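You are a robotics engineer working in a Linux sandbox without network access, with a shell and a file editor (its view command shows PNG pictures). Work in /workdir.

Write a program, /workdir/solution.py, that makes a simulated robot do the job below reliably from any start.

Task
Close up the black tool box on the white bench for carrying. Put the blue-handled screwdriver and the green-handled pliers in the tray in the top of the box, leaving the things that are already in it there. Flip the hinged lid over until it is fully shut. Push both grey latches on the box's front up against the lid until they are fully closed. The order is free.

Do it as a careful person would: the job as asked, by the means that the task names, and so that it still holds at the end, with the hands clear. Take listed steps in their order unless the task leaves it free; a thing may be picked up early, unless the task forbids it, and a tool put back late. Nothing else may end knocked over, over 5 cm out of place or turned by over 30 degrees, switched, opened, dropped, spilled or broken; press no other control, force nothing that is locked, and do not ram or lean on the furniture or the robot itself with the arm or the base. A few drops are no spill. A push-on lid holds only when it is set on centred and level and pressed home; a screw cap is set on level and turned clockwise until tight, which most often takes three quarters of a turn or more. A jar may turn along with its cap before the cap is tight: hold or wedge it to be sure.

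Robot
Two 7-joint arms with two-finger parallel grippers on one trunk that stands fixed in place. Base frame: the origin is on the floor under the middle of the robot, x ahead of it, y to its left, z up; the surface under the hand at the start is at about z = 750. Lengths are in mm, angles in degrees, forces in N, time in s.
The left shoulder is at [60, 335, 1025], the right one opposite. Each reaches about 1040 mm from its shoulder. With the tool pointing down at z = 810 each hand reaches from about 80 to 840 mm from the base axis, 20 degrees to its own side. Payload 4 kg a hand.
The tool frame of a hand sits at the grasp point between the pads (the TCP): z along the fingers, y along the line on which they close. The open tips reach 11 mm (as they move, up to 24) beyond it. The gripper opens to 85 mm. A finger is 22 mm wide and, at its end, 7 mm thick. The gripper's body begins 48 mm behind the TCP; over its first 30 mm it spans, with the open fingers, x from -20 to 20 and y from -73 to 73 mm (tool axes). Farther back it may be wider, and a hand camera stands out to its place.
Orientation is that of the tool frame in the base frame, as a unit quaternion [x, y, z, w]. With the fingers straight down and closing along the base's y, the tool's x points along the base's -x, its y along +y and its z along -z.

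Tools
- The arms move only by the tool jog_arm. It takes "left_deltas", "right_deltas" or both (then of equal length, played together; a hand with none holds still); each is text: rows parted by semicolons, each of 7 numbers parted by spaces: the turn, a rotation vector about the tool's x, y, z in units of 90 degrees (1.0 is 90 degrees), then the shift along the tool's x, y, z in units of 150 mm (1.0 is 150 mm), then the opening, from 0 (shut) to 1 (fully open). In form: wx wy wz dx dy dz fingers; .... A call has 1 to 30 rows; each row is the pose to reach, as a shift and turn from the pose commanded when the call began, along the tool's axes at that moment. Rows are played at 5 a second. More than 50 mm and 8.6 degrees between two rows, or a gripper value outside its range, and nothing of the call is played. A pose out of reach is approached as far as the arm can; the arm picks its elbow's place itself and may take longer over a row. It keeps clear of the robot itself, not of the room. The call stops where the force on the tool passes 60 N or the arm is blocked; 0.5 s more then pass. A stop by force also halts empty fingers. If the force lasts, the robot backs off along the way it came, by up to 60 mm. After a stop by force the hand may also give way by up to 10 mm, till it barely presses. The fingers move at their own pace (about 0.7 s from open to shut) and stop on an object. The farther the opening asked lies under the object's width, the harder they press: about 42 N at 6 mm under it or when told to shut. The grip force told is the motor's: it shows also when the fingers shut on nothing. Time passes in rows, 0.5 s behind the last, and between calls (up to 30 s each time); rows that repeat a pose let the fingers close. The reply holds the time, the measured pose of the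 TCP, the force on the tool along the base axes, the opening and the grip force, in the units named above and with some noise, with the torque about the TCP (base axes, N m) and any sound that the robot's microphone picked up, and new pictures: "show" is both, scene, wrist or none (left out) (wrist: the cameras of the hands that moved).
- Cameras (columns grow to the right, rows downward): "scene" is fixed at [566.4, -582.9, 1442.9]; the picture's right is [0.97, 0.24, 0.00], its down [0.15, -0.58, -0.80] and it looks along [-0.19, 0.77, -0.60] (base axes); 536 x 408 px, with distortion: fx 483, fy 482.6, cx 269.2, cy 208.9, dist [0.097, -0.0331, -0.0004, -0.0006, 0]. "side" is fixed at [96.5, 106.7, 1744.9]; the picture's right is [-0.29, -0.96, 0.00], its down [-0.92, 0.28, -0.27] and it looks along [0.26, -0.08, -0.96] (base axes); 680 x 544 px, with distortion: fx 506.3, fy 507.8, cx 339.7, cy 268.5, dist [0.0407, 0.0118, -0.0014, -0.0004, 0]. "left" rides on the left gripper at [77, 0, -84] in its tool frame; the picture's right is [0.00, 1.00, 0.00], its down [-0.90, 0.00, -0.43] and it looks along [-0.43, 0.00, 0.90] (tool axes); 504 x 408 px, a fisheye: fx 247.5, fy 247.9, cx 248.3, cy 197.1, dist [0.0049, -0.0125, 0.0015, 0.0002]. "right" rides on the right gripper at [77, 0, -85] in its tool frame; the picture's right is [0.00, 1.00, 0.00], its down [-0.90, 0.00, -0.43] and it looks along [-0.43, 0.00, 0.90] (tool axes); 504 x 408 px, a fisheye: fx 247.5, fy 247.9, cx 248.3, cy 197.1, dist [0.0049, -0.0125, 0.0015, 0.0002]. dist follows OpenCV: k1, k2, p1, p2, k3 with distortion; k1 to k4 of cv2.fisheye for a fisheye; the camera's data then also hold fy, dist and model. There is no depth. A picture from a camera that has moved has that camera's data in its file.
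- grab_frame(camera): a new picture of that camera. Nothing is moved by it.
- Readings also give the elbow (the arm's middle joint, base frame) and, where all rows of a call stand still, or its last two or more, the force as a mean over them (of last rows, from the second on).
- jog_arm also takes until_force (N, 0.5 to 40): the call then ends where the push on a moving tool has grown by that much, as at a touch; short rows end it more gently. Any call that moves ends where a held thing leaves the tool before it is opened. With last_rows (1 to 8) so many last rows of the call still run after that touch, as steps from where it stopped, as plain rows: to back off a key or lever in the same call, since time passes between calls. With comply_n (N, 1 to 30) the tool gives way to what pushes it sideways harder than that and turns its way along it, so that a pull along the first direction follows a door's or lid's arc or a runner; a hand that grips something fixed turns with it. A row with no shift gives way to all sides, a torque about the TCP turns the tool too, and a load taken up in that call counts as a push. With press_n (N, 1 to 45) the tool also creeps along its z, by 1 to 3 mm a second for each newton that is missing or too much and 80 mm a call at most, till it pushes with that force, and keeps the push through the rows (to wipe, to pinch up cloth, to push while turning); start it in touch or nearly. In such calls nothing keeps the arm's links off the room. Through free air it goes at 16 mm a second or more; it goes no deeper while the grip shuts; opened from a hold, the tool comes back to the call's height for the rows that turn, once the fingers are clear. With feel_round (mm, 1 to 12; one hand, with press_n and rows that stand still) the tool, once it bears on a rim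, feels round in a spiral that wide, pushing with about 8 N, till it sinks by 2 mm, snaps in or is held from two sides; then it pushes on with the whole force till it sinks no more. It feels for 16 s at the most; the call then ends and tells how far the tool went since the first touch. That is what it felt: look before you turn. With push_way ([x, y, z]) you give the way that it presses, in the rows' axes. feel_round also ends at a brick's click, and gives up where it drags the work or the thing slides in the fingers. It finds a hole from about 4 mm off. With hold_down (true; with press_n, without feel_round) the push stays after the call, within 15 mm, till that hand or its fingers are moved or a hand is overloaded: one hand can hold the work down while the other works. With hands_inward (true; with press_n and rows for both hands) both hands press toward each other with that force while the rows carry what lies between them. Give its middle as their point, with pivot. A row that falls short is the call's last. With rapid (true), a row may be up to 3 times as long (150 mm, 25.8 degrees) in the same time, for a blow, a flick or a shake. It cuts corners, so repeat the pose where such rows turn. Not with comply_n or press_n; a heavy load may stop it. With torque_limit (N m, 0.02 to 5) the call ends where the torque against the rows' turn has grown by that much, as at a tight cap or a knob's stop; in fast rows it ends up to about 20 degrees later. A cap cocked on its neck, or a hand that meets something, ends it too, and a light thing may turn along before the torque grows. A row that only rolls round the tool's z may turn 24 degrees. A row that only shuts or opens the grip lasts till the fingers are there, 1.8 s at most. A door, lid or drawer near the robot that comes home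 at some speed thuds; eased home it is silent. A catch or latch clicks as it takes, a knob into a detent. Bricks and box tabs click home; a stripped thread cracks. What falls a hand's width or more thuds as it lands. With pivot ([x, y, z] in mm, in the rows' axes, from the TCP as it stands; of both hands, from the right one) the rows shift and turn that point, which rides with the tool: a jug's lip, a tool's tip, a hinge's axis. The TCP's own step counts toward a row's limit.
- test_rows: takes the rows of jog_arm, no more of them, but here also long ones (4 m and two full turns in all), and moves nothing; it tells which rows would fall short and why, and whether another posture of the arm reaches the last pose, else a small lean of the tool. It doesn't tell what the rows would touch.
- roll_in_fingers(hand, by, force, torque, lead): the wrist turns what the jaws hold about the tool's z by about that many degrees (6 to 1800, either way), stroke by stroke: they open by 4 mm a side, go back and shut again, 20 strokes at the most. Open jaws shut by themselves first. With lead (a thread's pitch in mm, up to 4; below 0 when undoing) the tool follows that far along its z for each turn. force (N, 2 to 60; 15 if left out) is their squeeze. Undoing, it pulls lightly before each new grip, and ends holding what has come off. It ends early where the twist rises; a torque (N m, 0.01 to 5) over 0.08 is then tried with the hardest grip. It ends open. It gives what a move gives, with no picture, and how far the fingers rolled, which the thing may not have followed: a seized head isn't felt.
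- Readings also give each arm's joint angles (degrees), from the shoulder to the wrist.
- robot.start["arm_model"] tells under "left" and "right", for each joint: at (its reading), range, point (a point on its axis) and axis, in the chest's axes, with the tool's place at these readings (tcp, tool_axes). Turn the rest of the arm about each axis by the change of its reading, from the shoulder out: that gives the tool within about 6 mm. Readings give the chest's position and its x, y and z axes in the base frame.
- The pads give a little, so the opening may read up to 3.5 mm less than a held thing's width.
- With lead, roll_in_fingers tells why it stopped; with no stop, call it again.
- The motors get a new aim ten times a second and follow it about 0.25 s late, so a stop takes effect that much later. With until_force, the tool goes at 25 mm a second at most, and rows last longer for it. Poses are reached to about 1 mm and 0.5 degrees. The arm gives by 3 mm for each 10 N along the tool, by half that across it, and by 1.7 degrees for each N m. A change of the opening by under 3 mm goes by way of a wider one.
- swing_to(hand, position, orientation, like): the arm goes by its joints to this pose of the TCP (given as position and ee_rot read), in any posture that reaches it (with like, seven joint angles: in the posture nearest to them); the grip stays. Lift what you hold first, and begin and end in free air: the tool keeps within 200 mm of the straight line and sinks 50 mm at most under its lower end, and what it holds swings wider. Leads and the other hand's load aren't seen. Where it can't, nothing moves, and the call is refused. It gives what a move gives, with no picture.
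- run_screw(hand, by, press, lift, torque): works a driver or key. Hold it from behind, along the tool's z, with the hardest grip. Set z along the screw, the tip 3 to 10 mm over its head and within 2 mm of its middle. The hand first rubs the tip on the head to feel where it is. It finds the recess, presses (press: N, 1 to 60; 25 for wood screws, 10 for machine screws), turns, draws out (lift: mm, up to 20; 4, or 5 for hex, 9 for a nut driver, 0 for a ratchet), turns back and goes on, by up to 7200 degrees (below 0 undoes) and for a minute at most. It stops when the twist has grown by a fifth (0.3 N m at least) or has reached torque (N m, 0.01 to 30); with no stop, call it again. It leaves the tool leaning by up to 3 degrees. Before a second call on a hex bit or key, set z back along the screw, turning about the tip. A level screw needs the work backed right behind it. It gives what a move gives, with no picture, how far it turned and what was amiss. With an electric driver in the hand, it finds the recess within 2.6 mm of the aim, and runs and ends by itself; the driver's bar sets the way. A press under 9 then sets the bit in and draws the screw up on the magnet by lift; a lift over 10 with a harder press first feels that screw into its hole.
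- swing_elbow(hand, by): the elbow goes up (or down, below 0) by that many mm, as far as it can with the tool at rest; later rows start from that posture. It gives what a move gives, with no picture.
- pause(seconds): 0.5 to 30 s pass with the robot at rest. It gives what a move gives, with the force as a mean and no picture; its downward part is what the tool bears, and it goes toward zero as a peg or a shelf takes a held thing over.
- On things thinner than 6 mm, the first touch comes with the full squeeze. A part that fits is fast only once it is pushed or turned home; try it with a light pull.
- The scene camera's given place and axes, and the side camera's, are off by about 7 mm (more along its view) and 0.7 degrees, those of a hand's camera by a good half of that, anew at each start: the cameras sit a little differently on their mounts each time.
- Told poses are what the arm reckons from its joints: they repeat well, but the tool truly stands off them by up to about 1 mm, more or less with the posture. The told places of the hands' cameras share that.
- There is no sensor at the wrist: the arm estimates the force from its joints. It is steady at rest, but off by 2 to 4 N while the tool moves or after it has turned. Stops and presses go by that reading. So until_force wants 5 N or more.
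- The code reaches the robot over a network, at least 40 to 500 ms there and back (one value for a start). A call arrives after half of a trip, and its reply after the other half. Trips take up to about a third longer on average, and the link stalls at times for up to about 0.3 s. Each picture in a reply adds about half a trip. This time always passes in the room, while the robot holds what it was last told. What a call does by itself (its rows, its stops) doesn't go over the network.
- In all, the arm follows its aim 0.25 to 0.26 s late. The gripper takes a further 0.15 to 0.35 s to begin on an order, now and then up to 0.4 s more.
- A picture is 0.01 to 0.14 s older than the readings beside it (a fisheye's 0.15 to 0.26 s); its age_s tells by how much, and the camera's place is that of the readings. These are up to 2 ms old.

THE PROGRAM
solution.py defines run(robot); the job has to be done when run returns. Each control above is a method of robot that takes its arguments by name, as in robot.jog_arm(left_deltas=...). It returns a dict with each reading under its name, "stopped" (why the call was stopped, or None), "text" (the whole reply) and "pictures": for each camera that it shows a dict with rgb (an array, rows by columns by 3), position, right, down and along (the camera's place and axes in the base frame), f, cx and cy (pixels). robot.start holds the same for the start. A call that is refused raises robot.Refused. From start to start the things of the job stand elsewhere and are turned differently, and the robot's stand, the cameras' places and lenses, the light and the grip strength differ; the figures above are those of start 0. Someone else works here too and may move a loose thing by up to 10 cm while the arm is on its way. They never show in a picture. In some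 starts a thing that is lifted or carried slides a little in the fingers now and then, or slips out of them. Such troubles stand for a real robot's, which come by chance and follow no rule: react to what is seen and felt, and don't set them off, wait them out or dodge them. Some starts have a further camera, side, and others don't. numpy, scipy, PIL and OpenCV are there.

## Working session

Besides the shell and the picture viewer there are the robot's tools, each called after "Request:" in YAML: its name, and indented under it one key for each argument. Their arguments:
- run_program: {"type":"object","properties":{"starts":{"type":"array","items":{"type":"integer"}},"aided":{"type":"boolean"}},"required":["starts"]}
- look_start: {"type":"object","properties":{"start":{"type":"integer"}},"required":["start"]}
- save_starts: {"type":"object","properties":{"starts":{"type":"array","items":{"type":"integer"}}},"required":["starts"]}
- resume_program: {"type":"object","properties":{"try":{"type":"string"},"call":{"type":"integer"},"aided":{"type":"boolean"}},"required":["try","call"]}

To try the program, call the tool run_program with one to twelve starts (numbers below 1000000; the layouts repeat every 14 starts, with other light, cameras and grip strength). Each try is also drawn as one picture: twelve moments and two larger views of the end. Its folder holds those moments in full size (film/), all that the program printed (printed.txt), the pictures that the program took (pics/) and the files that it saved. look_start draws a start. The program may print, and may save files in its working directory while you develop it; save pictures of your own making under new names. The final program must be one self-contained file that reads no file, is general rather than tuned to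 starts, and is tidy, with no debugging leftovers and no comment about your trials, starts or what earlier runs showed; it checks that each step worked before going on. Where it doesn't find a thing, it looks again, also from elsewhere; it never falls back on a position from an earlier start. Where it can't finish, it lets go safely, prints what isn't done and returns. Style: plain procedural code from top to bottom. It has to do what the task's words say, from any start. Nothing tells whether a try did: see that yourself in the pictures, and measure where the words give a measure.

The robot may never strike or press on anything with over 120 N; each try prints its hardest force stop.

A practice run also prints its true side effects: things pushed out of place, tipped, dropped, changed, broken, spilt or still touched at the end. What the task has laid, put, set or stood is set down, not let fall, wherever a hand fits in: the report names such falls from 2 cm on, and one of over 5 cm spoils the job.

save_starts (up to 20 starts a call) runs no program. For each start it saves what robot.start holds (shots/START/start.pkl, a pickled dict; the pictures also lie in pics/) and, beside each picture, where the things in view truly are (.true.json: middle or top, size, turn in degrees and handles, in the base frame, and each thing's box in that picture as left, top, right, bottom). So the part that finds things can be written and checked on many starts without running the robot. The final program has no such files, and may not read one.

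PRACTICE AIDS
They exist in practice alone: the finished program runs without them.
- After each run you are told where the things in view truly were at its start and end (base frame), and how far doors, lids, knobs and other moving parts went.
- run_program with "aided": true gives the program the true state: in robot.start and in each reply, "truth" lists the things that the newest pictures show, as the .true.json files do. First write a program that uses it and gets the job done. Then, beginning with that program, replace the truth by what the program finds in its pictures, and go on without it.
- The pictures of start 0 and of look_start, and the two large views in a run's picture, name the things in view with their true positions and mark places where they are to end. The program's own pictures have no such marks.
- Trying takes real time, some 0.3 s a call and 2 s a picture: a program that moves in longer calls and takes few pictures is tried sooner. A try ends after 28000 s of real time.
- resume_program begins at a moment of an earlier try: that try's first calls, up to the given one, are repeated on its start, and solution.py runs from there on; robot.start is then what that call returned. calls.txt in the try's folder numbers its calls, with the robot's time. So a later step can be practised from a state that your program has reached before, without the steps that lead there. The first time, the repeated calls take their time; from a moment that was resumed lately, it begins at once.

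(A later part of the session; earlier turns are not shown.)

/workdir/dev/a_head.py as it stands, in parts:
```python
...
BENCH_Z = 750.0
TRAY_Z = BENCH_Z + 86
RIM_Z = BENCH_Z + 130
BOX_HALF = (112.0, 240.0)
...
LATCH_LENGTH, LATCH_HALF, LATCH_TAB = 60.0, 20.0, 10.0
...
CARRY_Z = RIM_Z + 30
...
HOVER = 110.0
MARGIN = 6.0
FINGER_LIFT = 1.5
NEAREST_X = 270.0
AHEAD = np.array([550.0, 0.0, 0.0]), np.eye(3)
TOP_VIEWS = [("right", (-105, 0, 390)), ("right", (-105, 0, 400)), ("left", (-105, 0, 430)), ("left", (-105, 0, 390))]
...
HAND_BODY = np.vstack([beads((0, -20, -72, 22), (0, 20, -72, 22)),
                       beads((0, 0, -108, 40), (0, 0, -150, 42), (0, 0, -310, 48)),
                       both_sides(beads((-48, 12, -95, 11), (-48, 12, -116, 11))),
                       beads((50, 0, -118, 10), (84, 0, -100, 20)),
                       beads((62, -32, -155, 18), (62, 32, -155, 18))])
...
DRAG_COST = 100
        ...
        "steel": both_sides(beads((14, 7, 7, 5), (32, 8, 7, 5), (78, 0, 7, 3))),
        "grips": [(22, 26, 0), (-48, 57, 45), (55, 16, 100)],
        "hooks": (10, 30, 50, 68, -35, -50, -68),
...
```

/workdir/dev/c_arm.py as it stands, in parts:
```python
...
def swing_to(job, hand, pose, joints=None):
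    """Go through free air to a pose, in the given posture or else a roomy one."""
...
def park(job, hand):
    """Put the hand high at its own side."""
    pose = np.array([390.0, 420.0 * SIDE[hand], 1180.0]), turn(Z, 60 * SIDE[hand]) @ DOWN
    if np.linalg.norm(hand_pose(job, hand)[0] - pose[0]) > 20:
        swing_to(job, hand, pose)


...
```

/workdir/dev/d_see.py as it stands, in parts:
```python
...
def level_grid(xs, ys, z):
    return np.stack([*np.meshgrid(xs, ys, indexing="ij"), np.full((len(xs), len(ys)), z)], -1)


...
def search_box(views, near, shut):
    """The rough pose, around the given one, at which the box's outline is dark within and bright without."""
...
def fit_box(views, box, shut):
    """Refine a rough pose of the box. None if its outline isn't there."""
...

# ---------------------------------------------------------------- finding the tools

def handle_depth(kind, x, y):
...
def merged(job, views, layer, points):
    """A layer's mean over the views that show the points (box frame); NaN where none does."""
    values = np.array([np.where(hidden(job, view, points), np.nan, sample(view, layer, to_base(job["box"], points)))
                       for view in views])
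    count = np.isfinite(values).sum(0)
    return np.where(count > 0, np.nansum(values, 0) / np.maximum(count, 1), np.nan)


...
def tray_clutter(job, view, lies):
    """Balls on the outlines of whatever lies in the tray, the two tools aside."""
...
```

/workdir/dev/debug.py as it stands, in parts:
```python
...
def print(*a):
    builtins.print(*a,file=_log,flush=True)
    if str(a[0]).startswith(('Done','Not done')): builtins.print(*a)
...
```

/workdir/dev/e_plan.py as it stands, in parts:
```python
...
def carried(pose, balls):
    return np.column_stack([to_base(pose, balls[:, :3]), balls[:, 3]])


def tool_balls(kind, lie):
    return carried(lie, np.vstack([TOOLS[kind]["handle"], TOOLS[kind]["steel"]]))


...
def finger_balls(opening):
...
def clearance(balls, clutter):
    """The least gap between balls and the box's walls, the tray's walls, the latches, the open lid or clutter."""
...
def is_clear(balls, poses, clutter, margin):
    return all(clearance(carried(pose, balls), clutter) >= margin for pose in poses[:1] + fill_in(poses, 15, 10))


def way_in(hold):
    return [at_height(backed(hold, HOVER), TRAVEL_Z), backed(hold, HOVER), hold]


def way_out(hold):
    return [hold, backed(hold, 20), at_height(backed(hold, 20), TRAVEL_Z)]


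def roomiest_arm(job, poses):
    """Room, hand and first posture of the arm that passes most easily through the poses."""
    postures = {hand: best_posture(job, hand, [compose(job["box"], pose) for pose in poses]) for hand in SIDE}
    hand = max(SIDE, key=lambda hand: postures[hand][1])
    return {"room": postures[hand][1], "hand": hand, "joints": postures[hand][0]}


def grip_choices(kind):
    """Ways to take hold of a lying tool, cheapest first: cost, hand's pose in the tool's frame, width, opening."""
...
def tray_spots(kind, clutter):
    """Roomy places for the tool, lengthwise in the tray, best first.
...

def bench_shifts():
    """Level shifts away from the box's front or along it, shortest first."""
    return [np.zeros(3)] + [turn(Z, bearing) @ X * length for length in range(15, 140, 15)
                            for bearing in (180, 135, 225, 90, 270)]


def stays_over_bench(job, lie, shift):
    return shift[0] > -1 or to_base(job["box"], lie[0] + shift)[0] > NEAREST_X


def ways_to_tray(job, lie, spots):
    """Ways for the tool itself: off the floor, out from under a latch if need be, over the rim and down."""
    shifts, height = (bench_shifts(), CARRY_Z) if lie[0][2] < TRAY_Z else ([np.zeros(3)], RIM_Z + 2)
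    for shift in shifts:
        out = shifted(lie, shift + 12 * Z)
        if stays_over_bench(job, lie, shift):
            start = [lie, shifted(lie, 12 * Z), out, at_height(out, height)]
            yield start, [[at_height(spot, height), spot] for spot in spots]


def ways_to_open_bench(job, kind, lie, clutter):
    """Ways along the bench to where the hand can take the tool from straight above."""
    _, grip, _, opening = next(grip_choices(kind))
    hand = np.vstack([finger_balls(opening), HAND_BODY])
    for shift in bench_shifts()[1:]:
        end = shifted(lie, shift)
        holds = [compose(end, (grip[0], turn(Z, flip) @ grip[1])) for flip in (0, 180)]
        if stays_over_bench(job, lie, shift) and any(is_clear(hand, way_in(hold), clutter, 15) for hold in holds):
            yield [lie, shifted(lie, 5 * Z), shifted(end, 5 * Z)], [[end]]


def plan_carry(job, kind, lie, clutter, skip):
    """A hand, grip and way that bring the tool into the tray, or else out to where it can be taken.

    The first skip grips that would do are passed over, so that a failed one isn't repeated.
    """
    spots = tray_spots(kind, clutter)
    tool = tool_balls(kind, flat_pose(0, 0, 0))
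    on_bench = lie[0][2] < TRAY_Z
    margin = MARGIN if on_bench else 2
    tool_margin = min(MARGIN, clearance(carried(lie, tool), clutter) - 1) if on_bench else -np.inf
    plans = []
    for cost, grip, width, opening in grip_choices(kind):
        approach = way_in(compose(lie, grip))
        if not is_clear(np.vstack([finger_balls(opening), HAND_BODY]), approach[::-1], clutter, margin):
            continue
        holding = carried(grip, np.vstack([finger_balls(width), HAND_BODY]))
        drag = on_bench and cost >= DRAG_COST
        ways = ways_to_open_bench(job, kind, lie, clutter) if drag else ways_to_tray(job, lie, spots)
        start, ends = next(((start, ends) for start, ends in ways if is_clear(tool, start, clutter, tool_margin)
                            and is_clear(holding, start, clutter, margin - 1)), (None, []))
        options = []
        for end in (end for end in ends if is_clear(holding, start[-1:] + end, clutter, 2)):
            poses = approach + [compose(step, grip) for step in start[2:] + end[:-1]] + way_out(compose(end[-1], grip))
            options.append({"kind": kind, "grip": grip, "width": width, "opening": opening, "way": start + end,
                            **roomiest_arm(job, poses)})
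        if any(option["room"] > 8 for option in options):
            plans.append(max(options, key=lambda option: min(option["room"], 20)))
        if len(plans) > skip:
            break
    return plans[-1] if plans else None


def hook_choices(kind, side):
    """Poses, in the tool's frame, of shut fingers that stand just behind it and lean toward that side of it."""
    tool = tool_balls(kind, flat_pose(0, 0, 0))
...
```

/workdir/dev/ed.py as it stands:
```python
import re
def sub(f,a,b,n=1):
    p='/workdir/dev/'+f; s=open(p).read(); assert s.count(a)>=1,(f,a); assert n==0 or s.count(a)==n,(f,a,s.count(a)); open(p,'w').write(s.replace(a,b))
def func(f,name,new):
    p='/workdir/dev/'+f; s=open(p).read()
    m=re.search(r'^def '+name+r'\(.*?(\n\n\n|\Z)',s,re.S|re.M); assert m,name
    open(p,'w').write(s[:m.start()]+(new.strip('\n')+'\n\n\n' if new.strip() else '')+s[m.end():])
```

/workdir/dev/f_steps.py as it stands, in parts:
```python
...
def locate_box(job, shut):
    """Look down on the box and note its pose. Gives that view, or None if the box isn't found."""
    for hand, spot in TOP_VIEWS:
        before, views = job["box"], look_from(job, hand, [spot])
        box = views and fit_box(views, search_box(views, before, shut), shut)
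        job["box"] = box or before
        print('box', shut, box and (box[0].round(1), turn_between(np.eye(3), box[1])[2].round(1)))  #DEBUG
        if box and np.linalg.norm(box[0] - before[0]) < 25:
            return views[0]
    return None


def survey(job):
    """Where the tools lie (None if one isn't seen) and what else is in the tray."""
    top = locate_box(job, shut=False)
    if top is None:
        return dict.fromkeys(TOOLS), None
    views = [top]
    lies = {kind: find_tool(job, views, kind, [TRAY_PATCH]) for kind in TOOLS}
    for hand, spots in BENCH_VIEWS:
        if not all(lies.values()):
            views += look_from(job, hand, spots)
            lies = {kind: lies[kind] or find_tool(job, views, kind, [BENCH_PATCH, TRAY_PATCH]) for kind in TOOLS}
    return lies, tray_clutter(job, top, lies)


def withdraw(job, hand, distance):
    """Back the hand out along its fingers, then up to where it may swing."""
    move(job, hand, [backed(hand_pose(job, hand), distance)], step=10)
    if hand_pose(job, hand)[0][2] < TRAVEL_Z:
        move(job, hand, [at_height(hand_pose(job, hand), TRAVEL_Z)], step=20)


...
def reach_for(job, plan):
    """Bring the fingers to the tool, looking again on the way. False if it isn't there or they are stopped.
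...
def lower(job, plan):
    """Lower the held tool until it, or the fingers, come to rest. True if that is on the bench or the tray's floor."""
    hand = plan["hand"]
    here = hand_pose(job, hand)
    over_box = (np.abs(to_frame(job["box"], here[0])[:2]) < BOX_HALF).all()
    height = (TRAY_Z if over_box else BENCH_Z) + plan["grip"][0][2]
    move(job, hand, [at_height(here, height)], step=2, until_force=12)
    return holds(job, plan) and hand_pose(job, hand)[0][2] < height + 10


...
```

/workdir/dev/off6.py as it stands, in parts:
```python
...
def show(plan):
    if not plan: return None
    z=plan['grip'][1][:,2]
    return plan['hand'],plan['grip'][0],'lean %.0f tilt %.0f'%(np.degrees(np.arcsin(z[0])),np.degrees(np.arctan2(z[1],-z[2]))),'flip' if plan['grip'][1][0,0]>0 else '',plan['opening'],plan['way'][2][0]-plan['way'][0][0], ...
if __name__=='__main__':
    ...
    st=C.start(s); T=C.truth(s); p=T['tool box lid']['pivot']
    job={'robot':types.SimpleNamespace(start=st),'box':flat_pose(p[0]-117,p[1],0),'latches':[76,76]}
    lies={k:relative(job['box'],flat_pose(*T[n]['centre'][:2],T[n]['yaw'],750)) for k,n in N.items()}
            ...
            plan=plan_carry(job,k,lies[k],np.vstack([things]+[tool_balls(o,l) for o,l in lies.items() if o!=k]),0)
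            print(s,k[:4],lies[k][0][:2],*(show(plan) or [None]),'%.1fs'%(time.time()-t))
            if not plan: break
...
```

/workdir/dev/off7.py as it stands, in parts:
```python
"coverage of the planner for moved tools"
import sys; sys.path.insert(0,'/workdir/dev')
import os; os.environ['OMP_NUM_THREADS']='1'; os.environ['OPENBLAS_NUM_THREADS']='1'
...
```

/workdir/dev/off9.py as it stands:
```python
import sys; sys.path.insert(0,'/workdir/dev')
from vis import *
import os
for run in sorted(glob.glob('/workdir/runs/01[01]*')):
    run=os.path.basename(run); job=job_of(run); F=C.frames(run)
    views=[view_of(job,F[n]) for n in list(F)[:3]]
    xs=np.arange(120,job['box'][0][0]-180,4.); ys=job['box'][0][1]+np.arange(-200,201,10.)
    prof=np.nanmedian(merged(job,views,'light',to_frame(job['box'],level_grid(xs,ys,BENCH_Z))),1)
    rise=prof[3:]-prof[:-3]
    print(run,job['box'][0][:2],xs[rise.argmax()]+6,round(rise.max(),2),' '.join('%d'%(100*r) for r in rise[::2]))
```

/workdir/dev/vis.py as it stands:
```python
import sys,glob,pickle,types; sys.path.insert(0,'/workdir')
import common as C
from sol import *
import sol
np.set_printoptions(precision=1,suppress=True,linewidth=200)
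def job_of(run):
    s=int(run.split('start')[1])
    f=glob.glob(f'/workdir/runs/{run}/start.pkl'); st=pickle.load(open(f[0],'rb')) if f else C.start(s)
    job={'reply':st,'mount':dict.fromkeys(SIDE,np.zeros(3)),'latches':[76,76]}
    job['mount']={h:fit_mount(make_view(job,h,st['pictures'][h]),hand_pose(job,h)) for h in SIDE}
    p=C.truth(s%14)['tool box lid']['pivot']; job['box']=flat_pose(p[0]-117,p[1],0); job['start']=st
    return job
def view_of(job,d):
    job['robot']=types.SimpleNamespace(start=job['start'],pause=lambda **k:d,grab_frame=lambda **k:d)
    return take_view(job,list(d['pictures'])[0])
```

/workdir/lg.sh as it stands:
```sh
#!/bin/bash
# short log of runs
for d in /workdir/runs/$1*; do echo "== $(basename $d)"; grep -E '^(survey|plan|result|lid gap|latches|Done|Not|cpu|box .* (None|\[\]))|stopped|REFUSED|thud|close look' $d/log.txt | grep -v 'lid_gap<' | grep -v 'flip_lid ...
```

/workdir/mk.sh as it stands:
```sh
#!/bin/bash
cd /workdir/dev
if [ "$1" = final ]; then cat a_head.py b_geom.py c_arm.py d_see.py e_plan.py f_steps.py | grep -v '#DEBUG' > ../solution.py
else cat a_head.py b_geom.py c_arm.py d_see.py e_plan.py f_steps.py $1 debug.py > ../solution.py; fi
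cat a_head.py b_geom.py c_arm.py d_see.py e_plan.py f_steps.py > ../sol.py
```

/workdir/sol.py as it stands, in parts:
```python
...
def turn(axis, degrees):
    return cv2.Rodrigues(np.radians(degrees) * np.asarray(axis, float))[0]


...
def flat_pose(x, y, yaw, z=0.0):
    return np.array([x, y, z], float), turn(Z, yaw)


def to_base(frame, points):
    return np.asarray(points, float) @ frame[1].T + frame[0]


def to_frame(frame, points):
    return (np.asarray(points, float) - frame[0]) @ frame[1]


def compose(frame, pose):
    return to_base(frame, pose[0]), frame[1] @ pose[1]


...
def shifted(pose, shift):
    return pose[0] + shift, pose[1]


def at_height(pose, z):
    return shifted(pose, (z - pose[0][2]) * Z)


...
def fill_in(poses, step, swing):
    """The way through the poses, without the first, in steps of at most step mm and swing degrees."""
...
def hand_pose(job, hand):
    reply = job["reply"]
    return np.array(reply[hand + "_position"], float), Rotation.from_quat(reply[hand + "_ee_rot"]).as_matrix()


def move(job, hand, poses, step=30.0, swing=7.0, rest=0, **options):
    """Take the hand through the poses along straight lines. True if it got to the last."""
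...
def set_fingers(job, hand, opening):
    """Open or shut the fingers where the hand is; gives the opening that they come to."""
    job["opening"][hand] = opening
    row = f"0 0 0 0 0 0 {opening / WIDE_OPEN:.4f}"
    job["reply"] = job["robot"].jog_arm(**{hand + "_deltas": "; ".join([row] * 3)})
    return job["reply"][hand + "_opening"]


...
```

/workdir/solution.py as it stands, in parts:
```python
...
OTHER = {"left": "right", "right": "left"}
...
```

```bash
cd /workdir; sed -i 's/rise=prof\[3:\]-prof\[:-3\]/rise=np.nan_to_num(prof[3:]-prof[:-3])/' dev/off9.py; python3 -W ignore dev/off9.py | cut -c1-150
```

```text
010_start105 [568.  30.] 238.0 0.83 0 0 0 0 -4 -63 -19 34 66 -1 0 -4 -1 11 83 19 -1 -1 0 0 0 -2 -2 -1 0 0 0 -2 -1 -4 -6 -4
010_start106 [586. -20.] 186.0 0.98 0 0 0 0 -52 -62 5 63 78 -15 -3 -3 -4 25 70 3 0 0 0 0 0 0 0 0 0 0 -1 -2 -9 -9 0 1 1 1 1
010_start108 [599. -20.] 234.0 0.87 0 0 0 0 0 -54 -5 53 78 -5 -12 0 -8 45 86 2 0 0 -1 -1 -1 -1 -1 -1 0 -2 -6 -11 -4 1 1 0 1 2 0 -2
010_start109 [538.  69.] 182.0 0.77 1 1 1 4 -11 -57 2 76 14 -4 -1 10 -8 3 70 11 0 0 0 0 -1 -1 -3 -3 -1 3 -7 -4 10
010_start110 [599.  30.] 194.0 0.92 0 0 0 0 0 0 0 0 90 54 0 -12 -10 1 78 13 0 -1 -1 -1 -2 -2 -2 -1 -1 0 0 0 0 -2 0 0 0 -2 -5 -5
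010_start111 [538.  25.] 238.0 0.92 0 5 7 4 -2 -74 -22 72 36 0 -5 -1 -7 -1 92 36 -2 -4 -5 1 -1 -2 -1 -2 -1 -2 -4 -2 0
011_start112 [538.  85.] 238.0 1.0 -1 4 6 2 -29 -82 0 80 26 -1 -2 -4 -16 0 100 7 0 0 -1 -2 -1 -1 0 0 0 -4 -7 -3 -1
011_start113 [572. -20.] 242.0 0.97 0 0 0 0 1 -61 -48 0 89 28 0 1 -14 -7 95 73 0 0 -2 -2 -2 -1 -2 -2 -1 0 -1 0 0 -3 -3 -7 -5
011_start114 [538.  33.] 182.0 0.83 4 8 10 10 -35 -79 25 83 8 -4 -1 -2 -9 36 75 1 0 0 0 0 0 0 -1 -1 -1 -2 -3 2 3
011_start115 [578. -20.] 190.0 0.93 0 0 0 0 -1 -75 -31 20 93 -10 0 5 -5 6 72 16 0 0 0 0 0 0 0 0 0 0 0 0 -1 -1 -2 -7 -4 1
011_start116 [503. -20.] 238.0 1.07 7 5 0 0 -9 -72 3 52 5 -7 -14 -4 0 11 106 36 -2 -5 0 -1 -5 -6 -2 0
011_start117 [578. -20.] 238.0 0.84 0 0 0 1 -15 -43 -6 49 59 0 3 -1 0 13 83 11 0 0 -1 0 -1 -2 -2 -3 -2 -1 -2 -3 -6 -5 -1 0 1 2
011_start118 [584. -20.] 238.0 0.84 0 0 0 0 -9 -53 7 12 52 -15 -1 5 -8 8 84 19 -2 -1 -4 -2 0 0 0 0 -1 0 0 -1 -1 -4 -1 -1 0 2
011_start121 [538.  23.] 242.0 0.69 -9 10 1 2 2 -53 -33 61 53 -2 -1 11 1 -3 68 64 -1 -1 -3 -1 -1 -1 -1 0 2 0 0 0 0
```

```bash
cd /workdir; cp -r dev /tmp/dev_bak_011; cat > /tmp/e1.py <<'E'
import sys; sys.path.insert(0,'/workdir/dev')
from ed import *
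sub('a_head.py','NEAREST_X = 270.0\n','EDGE_ROOM = 60.0\n')
sub('a_head.py','"grips": [(22, 26, 0), (-48, 57, 45), (55, 16, 100)],','"grips": [(22, 26, 0), (-48, 57, 45)],')
sub('d_see.py','''# ---------------------------------------------------------------- finding the tools
''','''def bench_edge(job, views):
    """How far ahead of the robot the bright bench begins (base frame); 0 where that doesn't show."""
    x, y, _ = job["box"][0]
    xs = np.arange(0, x - BOX_HALF[0] - LATCH_LENGTH, 4.0)
    strip = level_grid(xs, y + np.arange(-200, 201, 10), BENCH_Z)
    light = merged(job, views, "light", to_frame(job["box"], strip))
    rise = np.median(np.nan_to_num(light[3:] - light[:-3]), axis=1)
    return xs[:-3][rise > 0.35].max(initial=0)


# ---------------------------------------------------------------- finding the tools
''')
func('e_plan.py','bench_shifts','''
def nearby_lies(job, kind, lie):
    """Lies on the bench around this one, best first: near it, in front of the box and well inside the bench's edge."""
    shifts = [np.zeros(3)] + [turn(Z, bearing) @ X * length for length in range(15, 140, 15)
                              for bearing in range(0, 360, 45)]
    lies = []
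    for shift, yaw in itertools.product(shifts, range(-90, 91, 30)):
        other = lie[0] + shift, turn(Z, yaw) @ lie[1]
        points = tool_balls(kind, other)[:, :3]
        near_edge = max(job["edge"] + EDGE_ROOM - to_base(job["box"], points)[:, 0].min(), 0)
        aside = max(np.abs(points[:, 1]).max() - BOX_HALF[1], 0)
        lies.append((np.linalg.norm(shift) + abs(yaw) / 2 + 3 * near_edge + aside / 2, other))
    return [other for _, other in sorted(lies, key=lambda entry: entry[0])]
''')
func('e_plan.py','stays_over_bench','')
func('e_plan.py','ways_to_tray','''
def way_is_clear(balls, way, clutter, margin):
    """Whether balls keep the margin along a way's low part, and a wide one where it rises beside the box."""
    rise_margin = 2 * MARGIN if way[0][0][2] < TRAY_Z else margin
    return is_clear(balls, way[2:], clutter, rise_margin) and is_clear(balls, way[:3], clutter, margin)


def ways_up(job, kind, lie, clutter):
    """Ways for the tool itself, best first: just off the floor, low along it, and up past the rim."""
    lifted = shifted(lie, 12 * Z)
    if lie[0][2] >= TRAY_Z:
        return [[lie, lifted, lifted, at_height(lie, RIM_Z + 2)]]
    tool = tool_balls(kind, flat_pose(0, 0, 0))
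    margin = min(MARGIN, clearance(carried(lie, tool), clutter) - 1)
    ways = ([lie, lifted, shifted(out, 12 * Z), at_height(out, CARRY_Z)] for out in nearby_lies(job, kind, lie))
    return [way for way in ways if way_is_clear(tool, way, clutter, margin)]
''')
func('e_plan.py','ways_to_open_bench','''
def ways_to_open_bench(kind, ways, clutter):
    """The low parts of those ways that lead to where the hand can take the tool from straight above."""
    _, grip, _, opening = next(grip_choices(kind))
    hand = np.vstack([finger_balls(opening), HAND_BODY])
    for lie, _, out, _ in ways:
        holds = [compose(at_height(out, BENCH_Z), (grip[0], turn(Z, flip) @ grip[1])) for flip in (0, 180)]
        if np.linalg.norm(out[0] - lie[0]) > 15 and any(is_clear(hand, way_in(hold), clutter, 15) for hold in holds):
            yield [lie, shifted(lie, 5 * Z), at_height(out, BENCH_Z + 5)]
''')
func('e_plan.py','plan_carry','''
def plan_carry(job, kind, lie, clutter, skip):
    """A hand, grip and way that bring the tool into the tray, or else out to where it can be taken.

    The first skip grips that would do are passed over, so that a failed one isn't repeated.
    """
    on_bench = lie[0][2] < TRAY_Z
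    margin = MARGIN if on_bench else 2
    spots = tray_spots(kind, clutter)
    lifts = ways_up(job, kind, lie, clutter)
    drags = list(itertools.islice(ways_to_open_bench(kind, lifts, clutter), 25))
    plans = []
    for cost, grip, width, opening in grip_choices(kind):
        approach = way_in(compose(lie, grip))
        if not is_clear(np.vstack([finger_balls(opening), HAND_BODY]), approach[::-1], clutter, margin):
            continue
        holding = carried(grip, np.vstack([finger_balls(width), HAND_BODY]))
        drag = on_bench and cost >= DRAG_COST
        start = next((way for way in (drags if drag else lifts) if way_is_clear(holding, way, clutter, margin - 1)), None)
        if start is None:
            continue
        height = start[-1][0][2]
        ends = [[at_height(start[-1], BENCH_Z)]] if drag else [[at_height(spot, height), spot] for spot in spots]
        options = []
        for end in (end for end in ends if is_clear(holding, start[-1:] + end, clutter, 2)):
            poses = approach + [compose(step, grip) for step in start[2:] + end[:-1]] + way_out(compose(end[-1], grip))
            options.append({"kind": kind, "grip": grip, "width": width, "opening": opening, "way": start + end,
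                            **roomiest_arm(job, poses)})
        if any(option["room"] > 8 for option in options):
            plans.append(max(options, key=lambda option: min(option["room"], 20)))
        if len(plans) > skip:
            break
    return plans[-1] if plans else None
''')
sub('f_steps.py','''        box = views and fit_box(views, search_box(views, before, shut), shut)
        job["box"] = box or before
''','''        if not views:
            continue
        rough = search_box(views, before, shut)
        box = fit_box(views, rough, shut)
        job["box"] = box or rough
''')
sub('f_steps.py','''    return lies, tray_clutter(job, top, lies)''','''    job["edge"] = bench_edge(job, views)
    print('   edge', job['edge'])  #DEBUG
    return lies, tray_clutter(job, top, lies)''')
func('f_steps.py','carry','''
def lead(job, plan, way, **options):
    """Take the held tool along a part of its way. True if it got there in the fingers."""
    poses = [compose(job["box"], compose(step, plan["grip"])) for step in fill_in(way, 15, 5)]
    return holds(job, plan) and move(job, plan["hand"], poses, **options) and holds(job, plan)


def carry(job, plan):
    """Take the tool along the planned way, or back if it meets something. True if it was set down, not dropped."""
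    hand, way, set_down = plan["hand"], plan["way"], False
    if reach_for(job, plan):
        set_fingers(job, hand, 0)
        lifted = shifted(hand_pose(job, hand), way[1][0] - way[0][0])
        if holds(job, plan) and move(job, hand, [lifted], step=4) and lead(job, plan, way[1:2] + way[1:-2]):
            if not lead(job, plan, way[-3:-1], until_force=8):
                lead(job, plan, [way[-3]] * 2, step=15)
        set_down = holds(job, plan) and lower(job, plan)
        set_fingers(job, hand, min(plan["opening"], plan["width"] + 14))
    withdraw(job, hand, 20 if set_down else HOVER)
    return set_down
''')
sub('f_steps.py','''    move(job, hand, [at_height(here, height)], step=2, until_force=12)
''','''    if move(job, hand, [at_height(here, min(height + 15, here[0][2]))], step=5, until_force=12):
        move(job, hand, [at_height(here, height)], step=2, until_force=12)
''')
E
python3 /tmp/e1.py; ./mk.sh; sed -i "s/'latches':\[76,76\]/'edge':238/" dev/off6.py dev/off7.py dev/vis.py
sed -i "s/plan\['way'\]\[2\]\[0\]-plan\['way'\]\[0\]\[0\],/(plan['way'][2][0]-plan['way'][0][0])[:2],round(turn_between(plan['way'][0][1],plan['way'][2][1])[2]),/; s/,plan\['joints'\]$/,round(plan['room'])/" dev/off6.py
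sed -i "s/'%.1fs'%(time.time()-t))/'%.1fs'%(time.time()-t), plan and 'edge %d>%d'%tuple(to_base(job['box'],tool_balls(k,plan['way'][i])[:,:3])[:,0].min()-238 for i in (0,2)))/" dev/off6.py
python3 dev/off6.py
```

```text
0 plie [-179. -144.] left [28.  2. 28.] lean -15 tilt -6  52 [-45.   0.] 0 [   0. -102.  836.] 21 3.0s edge 101>56
0 scre [-240.  116.] right [-42.   0.  27.] lean 15 tilt 0 flip 51 [15.  0.] 60 [  0. 108. 836.] 22 4.8s edge -9>55
1 plie [-233. -119.] left [17.  0. 27.] lean 15 tilt 0 flip 52 [ 0. 15.] -90 [ -6. 102. 836.] 23 4.8s edge 21>67
1 scre [-239.  268.] right [-34.   0.  27.] lean -15 tilt 0  51 [30.  0.] 0 [   0. -108.  836.] 23 3.7s edge 30>60
2 plie [-233.  -79.] right [22.  0. 26.] lean 0 tilt 0  52 [21. 21.] 90 [   0. -102.  836.] 23 4.6s edge -9>73
2 scre [-223.  236.] right [-38.   0.  26.] lean 0 tilt 0  51 [0. 0.] 0 [ 54. -42. 836.] 26 3.3s edge 67>67
3 plie [-241. -120.] left [22.  0. 26.] lean 0 tilt 0  40 [-30.   0.] 60 [ 12.   6. 836.] 23 3.7s edge 20>39
3 scre [-187.  184.] right [-38.  -3.  29.] lean 0 tilt 12  51 [0. 0.] 0 [ -36. -114.  836.] 27 2.4s edge 122>122
4 plie [-224.   18.] right [22.  0. 26.] lean 0 tilt 0  52 [30.  0.] 0 [ -6. 102. 836.] 26 2.8s edge 16>46
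4 scre [-145.  177.] left [63.  0. 25.] lean -45 tilt 0  20 [  0. 105.] -60 [-145.  282.  750.] 9 2.4s edge 111>54
4 scre [-145.  282.] right [-38.   0.  26.] lean 0 tilt 0  51 [ 11. -11.] 0 [   0. -108.  836.] 23 2.6s edge 54>65
5 plie [-215. -107.] right [22.  0. 26.] lean 0 tilt 0 flip 52 [-11.  11.] -30 [   0. -102.  836.] 24 2.9s edge 83>92
5 scre [-233.  159.] right [-20.   0.  27.] lean -30 tilt 0  51 [-11.  11.] 0 [ 48. -42. 836.] 25 6.4s edge 61>50
6 plie [-283.   13.] right [22.  0. 26.] lean 0 tilt 0  52 [30.  0.] 30 [   0. -102.  836.] 26 3.3s edge 0>61
6 scre [-215.  189.] right [-50.   0.  25.] lean 45 tilt 0 flip 51 [0. 0.] -30 [  0. 108. 836.] 17 3.8s edge 119>99
7 plie [-245.  -60.] right [22.  0. 26.] lean 0 tilt 0  52 [0. 0.] -90 [   0. -102.  836.] 27 3.0s edge 7>61
7 scre [-254.   80.] right [-38.   0.  26.] lean 0 tilt 0 flip 51 [0. 0.] -90 [ 54. -42. 836.] 23 3.4s edge 4>60
8 plie [-248. -102.] left [22.  0. 26.] lean 0 tilt 0  40 [-11.  11.] 0 [ -6. 102. 836.] 32 3.9s edge 82>72
8 scre [-214.  181.] left [-46.   0.  27.] lean 30 tilt 0 flip 51 [0. 0.] -30 [   0. -108.  836.] 20 4.7s edge 130>96
9 plie [-232. -117.] right [22.  0. 26.] lean 0 tilt 0 flip 52 [0. 0.] -30 [   0. -102.  836.] 20 4.2s edge 14>50
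9 scre [-218.   44.] right [-38.   0.  26.] lean 0 tilt 0  51 [0. 0.] -90 [ 48. -42. 836.] 23 2.7s edge 10>76
10 plie [-215. -124.] left [27.  0. 27.] lean -15 tilt 0  52 [ 0. 15.] 30 [   0. -102.  836.] 21 3.1s edge 68>84
10 scre [-237.   40.] left [-38.   0.  26.] lean 0 tilt 0  51 [0. 0.] 0 [  0. 108. 836.] 28 2.8s edge 107>107
11 plie [-207. -114.] left [11.  0. 26.] lean 30 tilt 0 flip 52 [-11.  11.] 0 [ -6. 102. 836.] 19 3.1s edge 68>58
11 scre [-234.   44.] right [-38.   0.  26.] lean 0 tilt 0 flip 51 [15.  0.] -60 [ 30. -48. 836.] 29 2.8s edge -5>61
12 plie [-244. -124.] left [22.  0. 26.] lean 0 tilt 0 flip 52 [0. 0.] 60 [ -6. 102. 836.] 28 3.3s edge 39>81
12 scre [-249.  216.] left [-38.   0.  26.] lean 0 tilt 0  51 [0. 0.] 0 [   0. -108.  836.] 12 2.9s edge 57>57
13 plie [-234.  -68.] left [22.  0. 26.] lean 0 tilt 0  52 [11. 11.] 60 [   0. -102.  836.] 26 3.3s edge -5>58
13 scre [-208.  143.] left [-38.   0.  26.] lean 0 tilt 0  51 [-15.   0.] 90 [  0. 108. 836.] 9 2.8s edge 20>67
```

```bash
cd /workdir; cat > /tmp/e2.py <<'E'
import sys; sys.path.insert(0,'/workdir/dev')
from ed import *
sub('f_steps.py','for step in fill_in(way, 15, 5)]','for step in way[:1] + fill_in(way, 15, 5)]')
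sub('f_steps.py','lead(job, plan, way[1:2] + way[1:-2])','lead(job, plan, way[1:-2])')
sub('f_steps.py','lead(job, plan, [way[-3]] * 2, step=15)','lead(job, plan, way[-3:-2], step=15)')
sub('e_plan.py','''        start = next((way for way in (drags if drag else lifts) if way_is_clear(holding, way, clutter, margin - 1)), None)
''','''        ways = drags if drag else lifts
        start = next((way for way in ways if way_is_clear(holding, way, clutter, margin - 1)), None)
''')
E
python3 /tmp/e2.py; ./mk.sh; time python3 dev/off7.py 168
```

```text
46 screwdriver [-146.   85.] 88 19 38 357 none 3.5
Counter({('pliers', 'ok'): 78, ('screwdriver', 'ok'): 78, ('pliers', 'rake'): 6, ('screwdriver', 'drag'): 4, ('screwdriver', 'none'): 1, ('screwdriver', 'rake'): 1}) 15.5
real	5m27.193s
user	10m40.072s
sys	0m0.348s
```

Request:
run_program:
  starts: [112,117,6,19]

```text
start 112: the program ran to its end; ended at 278 s after 102 calls; force stops 0; side effects: none; picture: runs/012_start112/film.png
truly, at the start (base frame, mm): blue screwdriver middle [298.0, 202.0, 762.0], turned 19.0 degrees; tool box tray top [540.0, 85.0, 836.0], turned 90.0 degrees; green pliers middle [359.0, -59.0, 756.0], turned 95.0 degrees; tool box lid middle [728.0, 85.0, 975.0], turned to 119.0 degrees (shut 0.0, open 119.0); left tool box latch middle [388.0, -65.0, 860.0], turned to 75.4 degrees (shut 0.0, open 165.0); right tool box latch middle [388.0, 235.0, 860.0], turned to 75.4 degrees (shut 0.0, open 165.0); marking crayon middle [482.0, 134.0, 843.0], turned 96.0 degrees; tool tray middle [540.0, 85.0, 847.0], turned 90.0 degrees; steel bracket middle [606.0, 205.0, 844.0], turned 90.0 degrees; open tool box middle [538.0, 85.0, 815.0], turned 90.0 degrees; wooden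 stirring stick middle [460.0, 385.0, 753.0], turned 2.0 degrees
truly, at the end (base frame, mm): blue screwdriver middle [537.0, 192.0, 848.0], turned 91.0 degrees; tool box tray top [540.0, 85.0, 836.0], turned 90.0 degrees; green pliers middle [548.0, -26.0, 842.0], turned -88.0 degrees; tool box lid middle [538.0, 85.0, 902.0], turned to -0.0 degrees (shut 0.0, open 119.0); left tool box latch middle [422.0, -65.0, 885.0], turned to 0.0 degrees (shut 0.0, open 165.0); right tool box latch middle [421.0, 235.0, 885.0], turned to 0.1 degrees (shut 0.0, open 165.0); water spray trigger middle [629.0, 570.0, 930.0], turned to -0.0 degrees (shut 0.0, open 20.0); kitchen scale middle [380.0, 510.0, 759.0], turned 90.0 degrees; wooden stirring stick middle [460.0, 385.0, 753.0], turned 2.0 degrees; measuring jug middle [635.0, 440.0, 822.0], turned -30.0 degrees; pale coir ply middle [365.0, -329.0, 752.0], its own corners [[196.0, -265.0, 752.0], [199.0, -364.0, 752.0], [532.0, -426.0, 752.0], [537.0, -243.0, 752.0]], 100% lying open; long coir sheet middle [375.0, -329.0, 751.0], its own corners [[176.0, -264.0, 751.0], [178.0, -364.0, 751.0], [572.0, -426.0, 751.0], [579.0, -246.0, 751.0]], 100% lying open
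truly, parts that move: tool box lid turns from 0 (shut) to 119 (open) degrees: 119 at the start, -0 to 119 on the way, -0 at the end; left tool box latch turns from 0 (shut) to 165 (open) degrees: 75.4 at the start, 0 to 75.9 on the way, 0 at the end; right tool box latch turns from 0 (shut) to 165 (open) degrees: 75.4 at the start, 0.1 to 76 on the way, 0.1 at the end; water spray trigger turns from 0 (shut) to 20 (open) degrees: -0 at the start, -0 to -0 on the way, -0 at the end; kitchen scale tare button slides from 0 (shut) to 2 (open) mm: -0 at the start, -0 to -0 on the way, -0 at the end
Done: both tools are in the tray, the lid is shut and both latches are closed.

start 117: the program ran to its end; ended at 292 s after 96 calls; force stops 0; side effects: none; picture: runs/012_start117/film.png
truly, at the start (base frame, mm): blue screwdriver middle [345.0, 139.0, 762.0], turned -128.0 degrees; tool box tray top [581.0, -20.0, 836.0], turned 90.0 degrees; green pliers middle [363.0, -127.0, 756.0], turned 122.0 degrees; tool box lid middle [769.0, -20.0, 975.0], turned to 119.0 degrees (shut 0.0, open 119.0); left tool box latch middle [429.0, -170.0, 860.0], turned to 75.4 degrees (shut 0.0, open 165.0); right tool box latch middle [429.0, 130.0, 860.0], turned to 75.4 degrees (shut 0.0, open 165.0); marking crayon middle [523.0, 29.0, 843.0], turned 96.0 degrees; tool tray middle [581.0, -20.0, 847.0], turned 90.0 degrees
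truly, at the end (base frame, mm): blue screwdriver middle [626.0, -72.0, 848.0], turned -90.0 degrees; tool box tray top [581.0, -20.0, 836.0], turned 90.0 degrees; green pliers middle [577.0, -128.0, 842.0], turned 90.0 degrees; tool box lid middle [579.0, -20.0, 902.0], turned to -0.0 degrees (shut 0.0, open 119.0); left tool box latch middle [463.0, -170.0, 885.0], turned to 0.0 degrees (shut 0.0, open 165.0); right tool box latch middle [462.0, 130.0, 885.0], turned to 0.1 degrees (shut 0.0, open 165.0); water spray trigger middle [629.0, 520.0, 930.0], turned to -0.0 degrees (shut 0.0, open 20.0); kitchen scale middle [380.0, 460.0, 759.0], turned 90.0 degrees; kitchen scale tare button middle [466.0, 515.0, 769.0], slid to -0.0 (shut 0.0, open 2.0); pale coir ply middle [365.0, -379.0, 752.0], its own corners [[196.0, -315.0, 752.0], [199.0, -414.0, 752.0], [532.0, -476.0, 752.0], [537.0, -293.0, 752.0]], 100% lying open; long coir sheet middle [375.0, -379.0, 751.0], its own corners [[176.0, -314.0, 751.0], [178.0, -414.0, 751.0], [572.0, -476.0, 751.0], [579.0, -296.0, 751.0]], 100% lying open; measuring jug middle [635.0, 390.0, 822.0], turned -30.0 degrees; wooden stirring stick middle [460.0, 335.0, 753.0], turned 2.0 degrees
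truly, parts that move: tool box lid turns from 0 (shut) to 119 (open) degrees: 119 at the start, -0 to 119 on the way, -0 at the end; left tool box latch turns from 0 (shut) to 165 (open) degrees: 75.4 at the start, 0 to 75.9 on the way, 0 at the end; right tool box latch turns from 0 (shut) to 165 (open) degrees: 75.4 at the start, 0.1 to 76.1 on the way, 0.1 at the end; water spray trigger turns from 0 (shut) to 20 (open) degrees: -0 at the start, -0 to -0 on the way, -0 at the end; kitchen scale tare button slides from 0 (shut) to 2 (open) mm: -0 at the start, -0 to -0 on the way, -0 at the end
Done: both tools are in the tray, the lid is shut and both latches are closed.

start 6: the program ran to its end; ended at 271 s after 97 calls; force stops 0; side effects: none; picture: runs/012_start6/film.png
truly, at the start (base frame, mm): blue screwdriver middle [369.0, 169.0, 762.0], turned 99.0 degrees; tool box tray top [587.0, -20.0, 836.0], turned 90.0 degrees; green pliers middle [301.0, -7.0, 756.0], turned -144.0 degrees; tool box lid middle [775.0, -20.0, 975.0], turned to 119.0 degrees (shut 0.0, open 119.0); left tool box latch middle [435.0, -170.0, 860.0], turned to 75.4 degrees (shut 0.0, open 165.0); right tool box latch middle [435.0, 130.0, 860.0], turned to 75.4 degrees (shut 0.0, open 165.0); marking crayon middle [529.0, 29.0, 843.0], turned 96.0 degrees; tool tray middle [587.0, -20.0, 847.0], turned 90.0 degrees; open tool box middle [585.0, -20.0, 815.0], turned 90.0 degrees
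truly, at the end (base frame, mm): blue screwdriver middle [585.0, 83.0, 848.0], turned 91.0 degrees; tool box tray top [587.0, -20.0, 836.0], turned 90.0 degrees; green pliers middle [585.0, -126.0, 842.0], turned 90.0 degrees; tool box lid middle [585.0, -20.0, 902.0], turned to -0.0 degrees (shut 0.0, open 119.0); left tool box latch middle [469.0, -170.0, 885.0], turned to 0.0 degrees (shut 0.0, open 165.0); right tool box latch middle [468.0, 130.0, 885.0], turned to 0.1 degrees (shut 0.0, open 165.0); water spray trigger middle [629.0, 520.0, 930.0], turned to -0.0 degrees (shut 0.0, open 20.0); kitchen scale middle [380.0, 460.0, 759.0], turned 90.0 degrees; kitchen scale tare button middle [466.0, 515.0, 769.0], slid to -0.0 (shut 0.0, open 2.0); pale coir ply middle [365.0, -379.0, 752.0], its own corners [[196.0, -315.0, 752.0], [199.0, -414.0, 752.0], [532.0, -476.0, 752.0], [537.0, -293.0, 752.0]], 100% lying open; long coir sheet middle [375.0, -379.0, 751.0], its own corners [[176.0, -314.0, 751.0], [178.0, -414.0, 751.0], [572.0, -476.0, 751.0], [579.0, -296.0, 751.0]], 100% lying open; measuring jug middle [635.0, 390.0, 822.0], turned -30.0 degrees; wooden stirring stick middle [460.0, 335.0, 753.0], turned 2.0 degrees
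truly, parts that move: tool box lid turns from 0 (shut) to 119 (open) degrees: 119 at the start, -0 to 119 on the way, -0 at the end; left tool box latch turns from 0 (shut) to 165 (open) degrees: 75.4 at the start, 0 to 76 on the way, 0 at the end; right tool box latch turns from 0 (shut) to 165 (open) degrees: 75.4 at the start, 0.1 to 76.1 on the way, 0.1 at the end; water spray trigger turns from 0 (shut) to 20 (open) degrees: -0 at the start, -0 to -0 on the way, -0 at the end; kitchen scale tare button slides from 0 (shut) to 2 (open) mm: -0 at the start, -0 to -0 on the way, -0 at the end
Done: both tools are in the tray, the lid is shut and both latches are closed.

start 19: the program ran to its end; ended at 278 s after 96 calls; force stops 0; side effects: none; picture: runs/012_start19/film.png
truly, at the start (base frame, mm): blue screwdriver middle [345.0, 139.0, 762.0], turned -128.0 degrees; tool box tray top [581.0, -20.0, 836.0], turned 90.0 degrees; green pliers middle [363.0, -127.0, 756.0], turned 122.0 degrees; tool box lid middle [769.0, -20.0, 975.0], turned to 119.0 degrees (shut 0.0, open 119.0); left tool box latch middle [429.0, -170.0, 860.0], turned to 75.4 degrees (shut 0.0, open 165.0); right tool box latch middle [429.0, 130.0, 860.0], turned to 75.4 degrees (shut 0.0, open 165.0); tool tray middle [581.0, -20.0, 847.0], turned 90.0 degrees; marking crayon middle [523.0, 29.0, 843.0], turned 96.0 degrees; open tool box middle [579.0, -20.0, 815.0], turned 90.0 degrees; pale coir ply middle [365.0, -379.0, 752.0], its own corners [[196.0, -315.0, 752.0], [199.0, -414.0, 752.0], [532.0, -476.0, 752.0], [537.0, -293.0, 752.0]], 100% lying open; long coir sheet middle [375.0, -379.0, 751.0], its own corners [[176.0, -314.0, 751.0],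 [178.0, -414.0, 751.0], [572.0, -476.0, 751.0], [579.0, -296.0, 751.0]], 100% lying open; tiny coir wisp middle [216.0, -298.0, 754.0]; steel bracket middle [647.0, 100.0, 844.0], turned 90.0 degrees
truly, at the end (base frame, mm): blue screwdriver middle [621.0, -76.0, 848.0], turned -91.0 degrees; tool box tray top [581.0, -20.0, 836.0], turned 90.0 degrees; green pliers middle [575.0, -130.0, 842.0], turned 89.0 degrees; tool box lid middle [579.0, -20.0, 902.0], turned to -0.0 degrees (shut 0.0, open 119.0); left tool box latch middle [463.0, -170.0, 885.0], turned to -0.0 degrees (shut 0.0, open 165.0); right tool box latch middle [462.0, 130.0, 885.0], turned to 0.1 degrees (shut 0.0, open 165.0); water spray trigger middle [629.0, 520.0, 930.0], turned to -0.0 degrees (shut 0.0, open 20.0); kitchen scale middle [380.0, 460.0, 759.0], turned 90.0 degrees; kitchen scale tare button middle [466.0, 515.0, 769.0], slid to -0.0 (shut 0.0, open 2.0); pale coir ply middle [365.0, -379.0, 752.0], its own corners [[196.0, -315.0, 752.0], [199.0, -414.0, 752.0], [532.0, -476.0, 752.0], [537.0, -293.0, 752.0]], 100% lying open; long coir sheet middle [375.0, -379.0, 751.0], its own corners [[176.0, -314.0, 751.0], [178.0, -414.0, 751.0], [572.0, -476.0, 751.0], [579.0, -296.0, 751.0]], 100% lying open; measuring jug middle [635.0, 390.0, 822.0], turned -30.0 degrees; wooden stirring stick middle [460.0, 335.0, 753.0], turned 2.0 degrees
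truly, parts that move: tool box lid turns from 0 (shut) to 119 (open) degrees: 119 at the start, -0 to 119 on the way, -0 at the end; left tool box latch turns from 0 (shut) to 165 (open) degrees: 75.4 at the start, -0 to 75.9 on the way, -0 at the end; right tool box latch turns from 0 (shut) to 165 (open) degrees: 75.4 at the start, 0.1 to 76.1 on the way, 0.1 at the end; water spray trigger turns from 0 (shut) to 20 (open) degrees: -0 at the start, -0 to -0 on the way, -0 at the end; kitchen scale tare button slides from 0 (shut) to 2 (open) mm: -0 at the start, -0 to -0 on the way, -0 at the end
Done: both tools are in the tray, the lid is shut and both latches are closed.
```

```bash
cd /workdir; ./lg.sh 012 | grep -v 'close look'; grep -h edge runs/012*/log.txt | sort | uniq -c
```

```text
== 012_start112
survey {'pliers': ([357, -60, 750], 95), 'screwdriver': ([296, 199, 750], 18)}
plan carry pliers right [33.  0. 26.] [-0.5   0.   -0.87] 52 [[-181, -142, 750], [-181, -142, 762], [-226, -142, 762], [-226, -142, 910], [12, -108, 910], [12, -108, 836]]
result True
  #29 swing_to travel<look_from REFUSED it found no way there; nothing moved
survey {'pliers': ([548, -28, 836], -87), 'screwdriver': ([296, 199, 750], 18)}
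plan carry screwdriver left [-34.   0.  27.] [-0.26  0.   -0.97] 51 [[-243, 120, 750], [-243, 120, 762], [-222, 98, 762], [-222, 98, 910], [0, 108, 910], [0, 108, 836]]
result True
survey {'pliers': ([547, -27, 836], -87), 'screwdriver': ([532, 192, 836], 94)}
lid gap 1.3832192447006264
latches [77, 74]
latches [0, 74]
latches [0, 0]
Done: both tools are in the tray, the lid is shut and both latches are closed.
cpu 17.019301929
== 012_start117
survey {'pliers': ([362, -127, 750], 121), 'screwdriver': ([344, 138, 750], -127)}
plan carry pliers right [22.  0. 26.] [ 0.  0. -1.] 52 [[-215, -105, 750], [-215, -105, 762], [-225, -94, 762], [-225, -94, 910], [0, -102, 910], [0, -102, 836]]
result True
survey {'pliers': ([575, -131, 836], 90), 'screwdriver': ([345, 138, 750], -128)}
plan carry screwdriver right [-20.   0.  27.] [-0.5   0.   -0.87] 51 [[-232, 161, 750], [-232, 161, 762], [-243, 172, 762], [-243, 172, 910], [48, -48, 910], [48, -48, 836]]
result True
survey {'pliers': ([575, -131, 836], 90), 'screwdriver': ([620, -71, 836], -96)}
lid gap 1.7832192447006037
latches [77, 74]
latches [0, 74]
latches [0, 0]
Done: both tools are in the tray, the lid is shut and both latches are closed.
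cpu 25.028781812
== 012_start19
survey {'pliers': ([359, -129, 750], 122), 'screwdriver': ([343, 136, 750], -127)}
plan carry pliers right [22.  0. 26.] [ 0.  0. -1.] 52 [[-216, -105, 750], [-216, -105, 762], [-227, -94, 762], [-227, -94, 910], [0, -102, 910], [0, -102, 836]]
result True
survey {'pliers': ([572, -134, 836], 88), 'screwdriver': ([344, 137, 750], -127)}
plan carry screwdriver right [-20.   0.  27.] [-0.5   0.   -0.87] 51 [[-232, 161, 750], [-232, 161, 762], [-242, 171, 762], [-242, 171, 910], [48, -48, 910], [48, -48, 836]]
result True
survey {'pliers': ([572, -134, 836], 90), 'screwdriver': ([616, 3, 836], 93)}
lid gap 1.8832192447006264
latches [78, 73]
latches [0, 73]
latches [0, 0]
Done: both tools are in the tray, the lid is shut and both latches are closed.
cpu 26.501964341
== 012_start6
survey {'pliers': ([298, -9, 750], -144), 'screwdriver': ([367, 169, 750], 98)}
plan carry pliers right [22.  0. 26.] [ 0.  0. -1.] 52 [[-287, 13, 750], [-287, 13, 762], [-257, 13, 762], [-257, 13, 910], [0, -102, 910], [0, -102, 836]]
result True
survey {'pliers': ([582, -129, 836], 90), 'screwdriver': ([367, 169, 750], 98)}
plan carry screwdriver right [-50.   0.  25.] [ 0.71  0.   -0.71] 51 [[-216, 191, 750], [-216, 191, 762], [-216, 191, 762], [-216, 191, 910], [0, 108, 910], [0, 108, 836]]
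result True
survey {'pliers': ([583, -129, 836], 89), 'screwdriver': ([580, 82, 836], 94)}
lid gap 1.8832192447006264
latches [75, 74]
latches [0, 75]
latches [0, 0]
Done: both tools are in the tray, the lid is shut and both latches are closed.
cpu 23.744114056
      4    edge 0.0
      8    edge 236.0
```

```bash
cd /workdir; grep -B3 -A2 REFUSED runs/0*/log.txt | sed 's/\.0\b//g; s/runs.//; s/log.txt//' | cut -c1-200 | tail -40; grep -E 'carry|lower|lead' runs/012_start112/log.txt | sed 's/\.0\b//g' | cut -c1-150 | tail -12
```

```text
008_start14/-box False (array([540.3,  83.4,   0. ]), np.float64(1.2))
008_start14/-   find pliers 1 0.06
008_start14/-   find screwdriver 1 0.9
008_start14/:  #40 swing_to travel<look_from REFUSED it found no way there; nothing moved
008_start14/-  #41 swing travel<look_from r t97 p[389.9, -49.7, 1095.4] F[0 -4 1] o39.6 q[38 17 -2 78 1 86 140] 
008_start14/-  #42 pause look_from<survey r t98 p[390, -49.8, 1095.3] F[0 -4 2] o39.6 q[38 17 -2 78 1 86 140] 
--
012_start112/-  #27 jog_a withdraw<carry r t72 p[550, -68.5, 879.4] F[-1 -1 -0] o39.5 q[-22 60 -69 90 37 48 45] 
012_start112/-  #28 jog_a withdraw<carry r t74 p[550.2, -68.3, 1010.3] F[-1 -1 2] o39.5 q[-23 52 -78 79 29 65 45] 
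012_start112/-result True
012_start112/:  #29 swing_to travel<look_from REFUSED it found no way there; nothing moved
012_start112/-  #30 swing park<travel r t80 p[389.8, -420, 1179.9] F[-1 1 1] o39.5 q[-19 4 -4 77 1 98 135] 
012_start112/-  #31 swing travel<look_from l t83 p[510.1, 82, 1055.3] F[-0 1 -1] o85.3 q[28 28 -1 67 1 84 151] 
  #43 jog_a reach_for<carry l t112 p[289.4, 197.4, 882.9] F[0 1 2] o51.2 q[-17 25 -47 122 9 51 127] 
  #46 jog_a reach_for<carry l t115 p[277.9, 191.3, 819.3] F[0 0 0] o51.2 q[-9 33 -40 128 16 38 120] 
  #49 jog_a reach_for<carry l t120 p[266.5, 187.7, 776.7] F[1 1 -0] o51.2 q[-3 38 -34 132 21 28 115] 
  #50 jog_a carry<stow_tools l t122 p[266.6, 187.6, 776.8] F[1 0 0] o24.7 q[-3 38 -34 132 21 28 115] 
  #51 jog_a carry<stow_tools l t123 p[266.8, 188.3, 789.3] F[0 1 -1] o24.7 q[-4 36 -36 131 20 30 116] 
  #52 jog_a lead<carry l t128 p[310, 144.7, 936.6] F[2 3 -1] o24.7 q[-9 9 -34 123 -13 46 86] 
  #53 jog_a lead<carry l t138 p[538.6, 156.2, 936.6] F[1 -1 -0] o24.7 q[-4 33 -24 88 -2 57 75] 
  #54 jog_a lower<carry l t142 p[539.2, 155.5, 878.1] F[0 0 -0] o24.7 q[-3 37 -23 92 -1 48 75] 
  #55 jog_a lower<carry l t144 p[538.7, 156.6, 863] F[0 -0 -2] o24.7 q[-3 38 -23 94 -1 46 76] 
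  #56 jog_a carry<stow_tools l t145 p[538.6, 156.6, 863.1] F[-0 -0 -1] o38.7 q[-3 38 -23 94 -1 46 76] 
  #57 jog_a withdraw<carry l t146 p[538.5, 161.9, 882] F[-1 -1 -3] o38.7 q[-4 37 -23 93 -1 49 76] 
  #58 jog_a withdraw<carry l t148 p[537.4, 162, 1010.7] F[-0 -0 -0] o38.7 q[-5 28 -25 81 -3 69 74] 
```

```bash
cd /workdir; cat > /tmp/e3.py <<'E'
import sys; sys.path.insert(0,'/workdir/dev')
from ed import *
func('c_arm.py','travel','''
def travel(job, hand, pose, joints=None):
    """Bring a hand to a high pose over the work, by way of its own side if need be, the other one out of the way."""
    park(job, OTHER[hand])
    if swing_to(job, hand, pose, joints):
        return True
    park(job, hand)
    return swing_to(job, hand, pose, joints)
''')
E
python3 /tmp/e3.py; sed -n '1,/^    return _stow/p' dev/t_wall.py > dev/t_wall2.py; cat >> dev/t_wall2.py <<'E'
def shut_lid(job): return False
E
./mk.sh t_wall2.py; python3 -c "import ast;ast.parse(open('/workdir/solution.py').read())"
```

```text
(no output)
```

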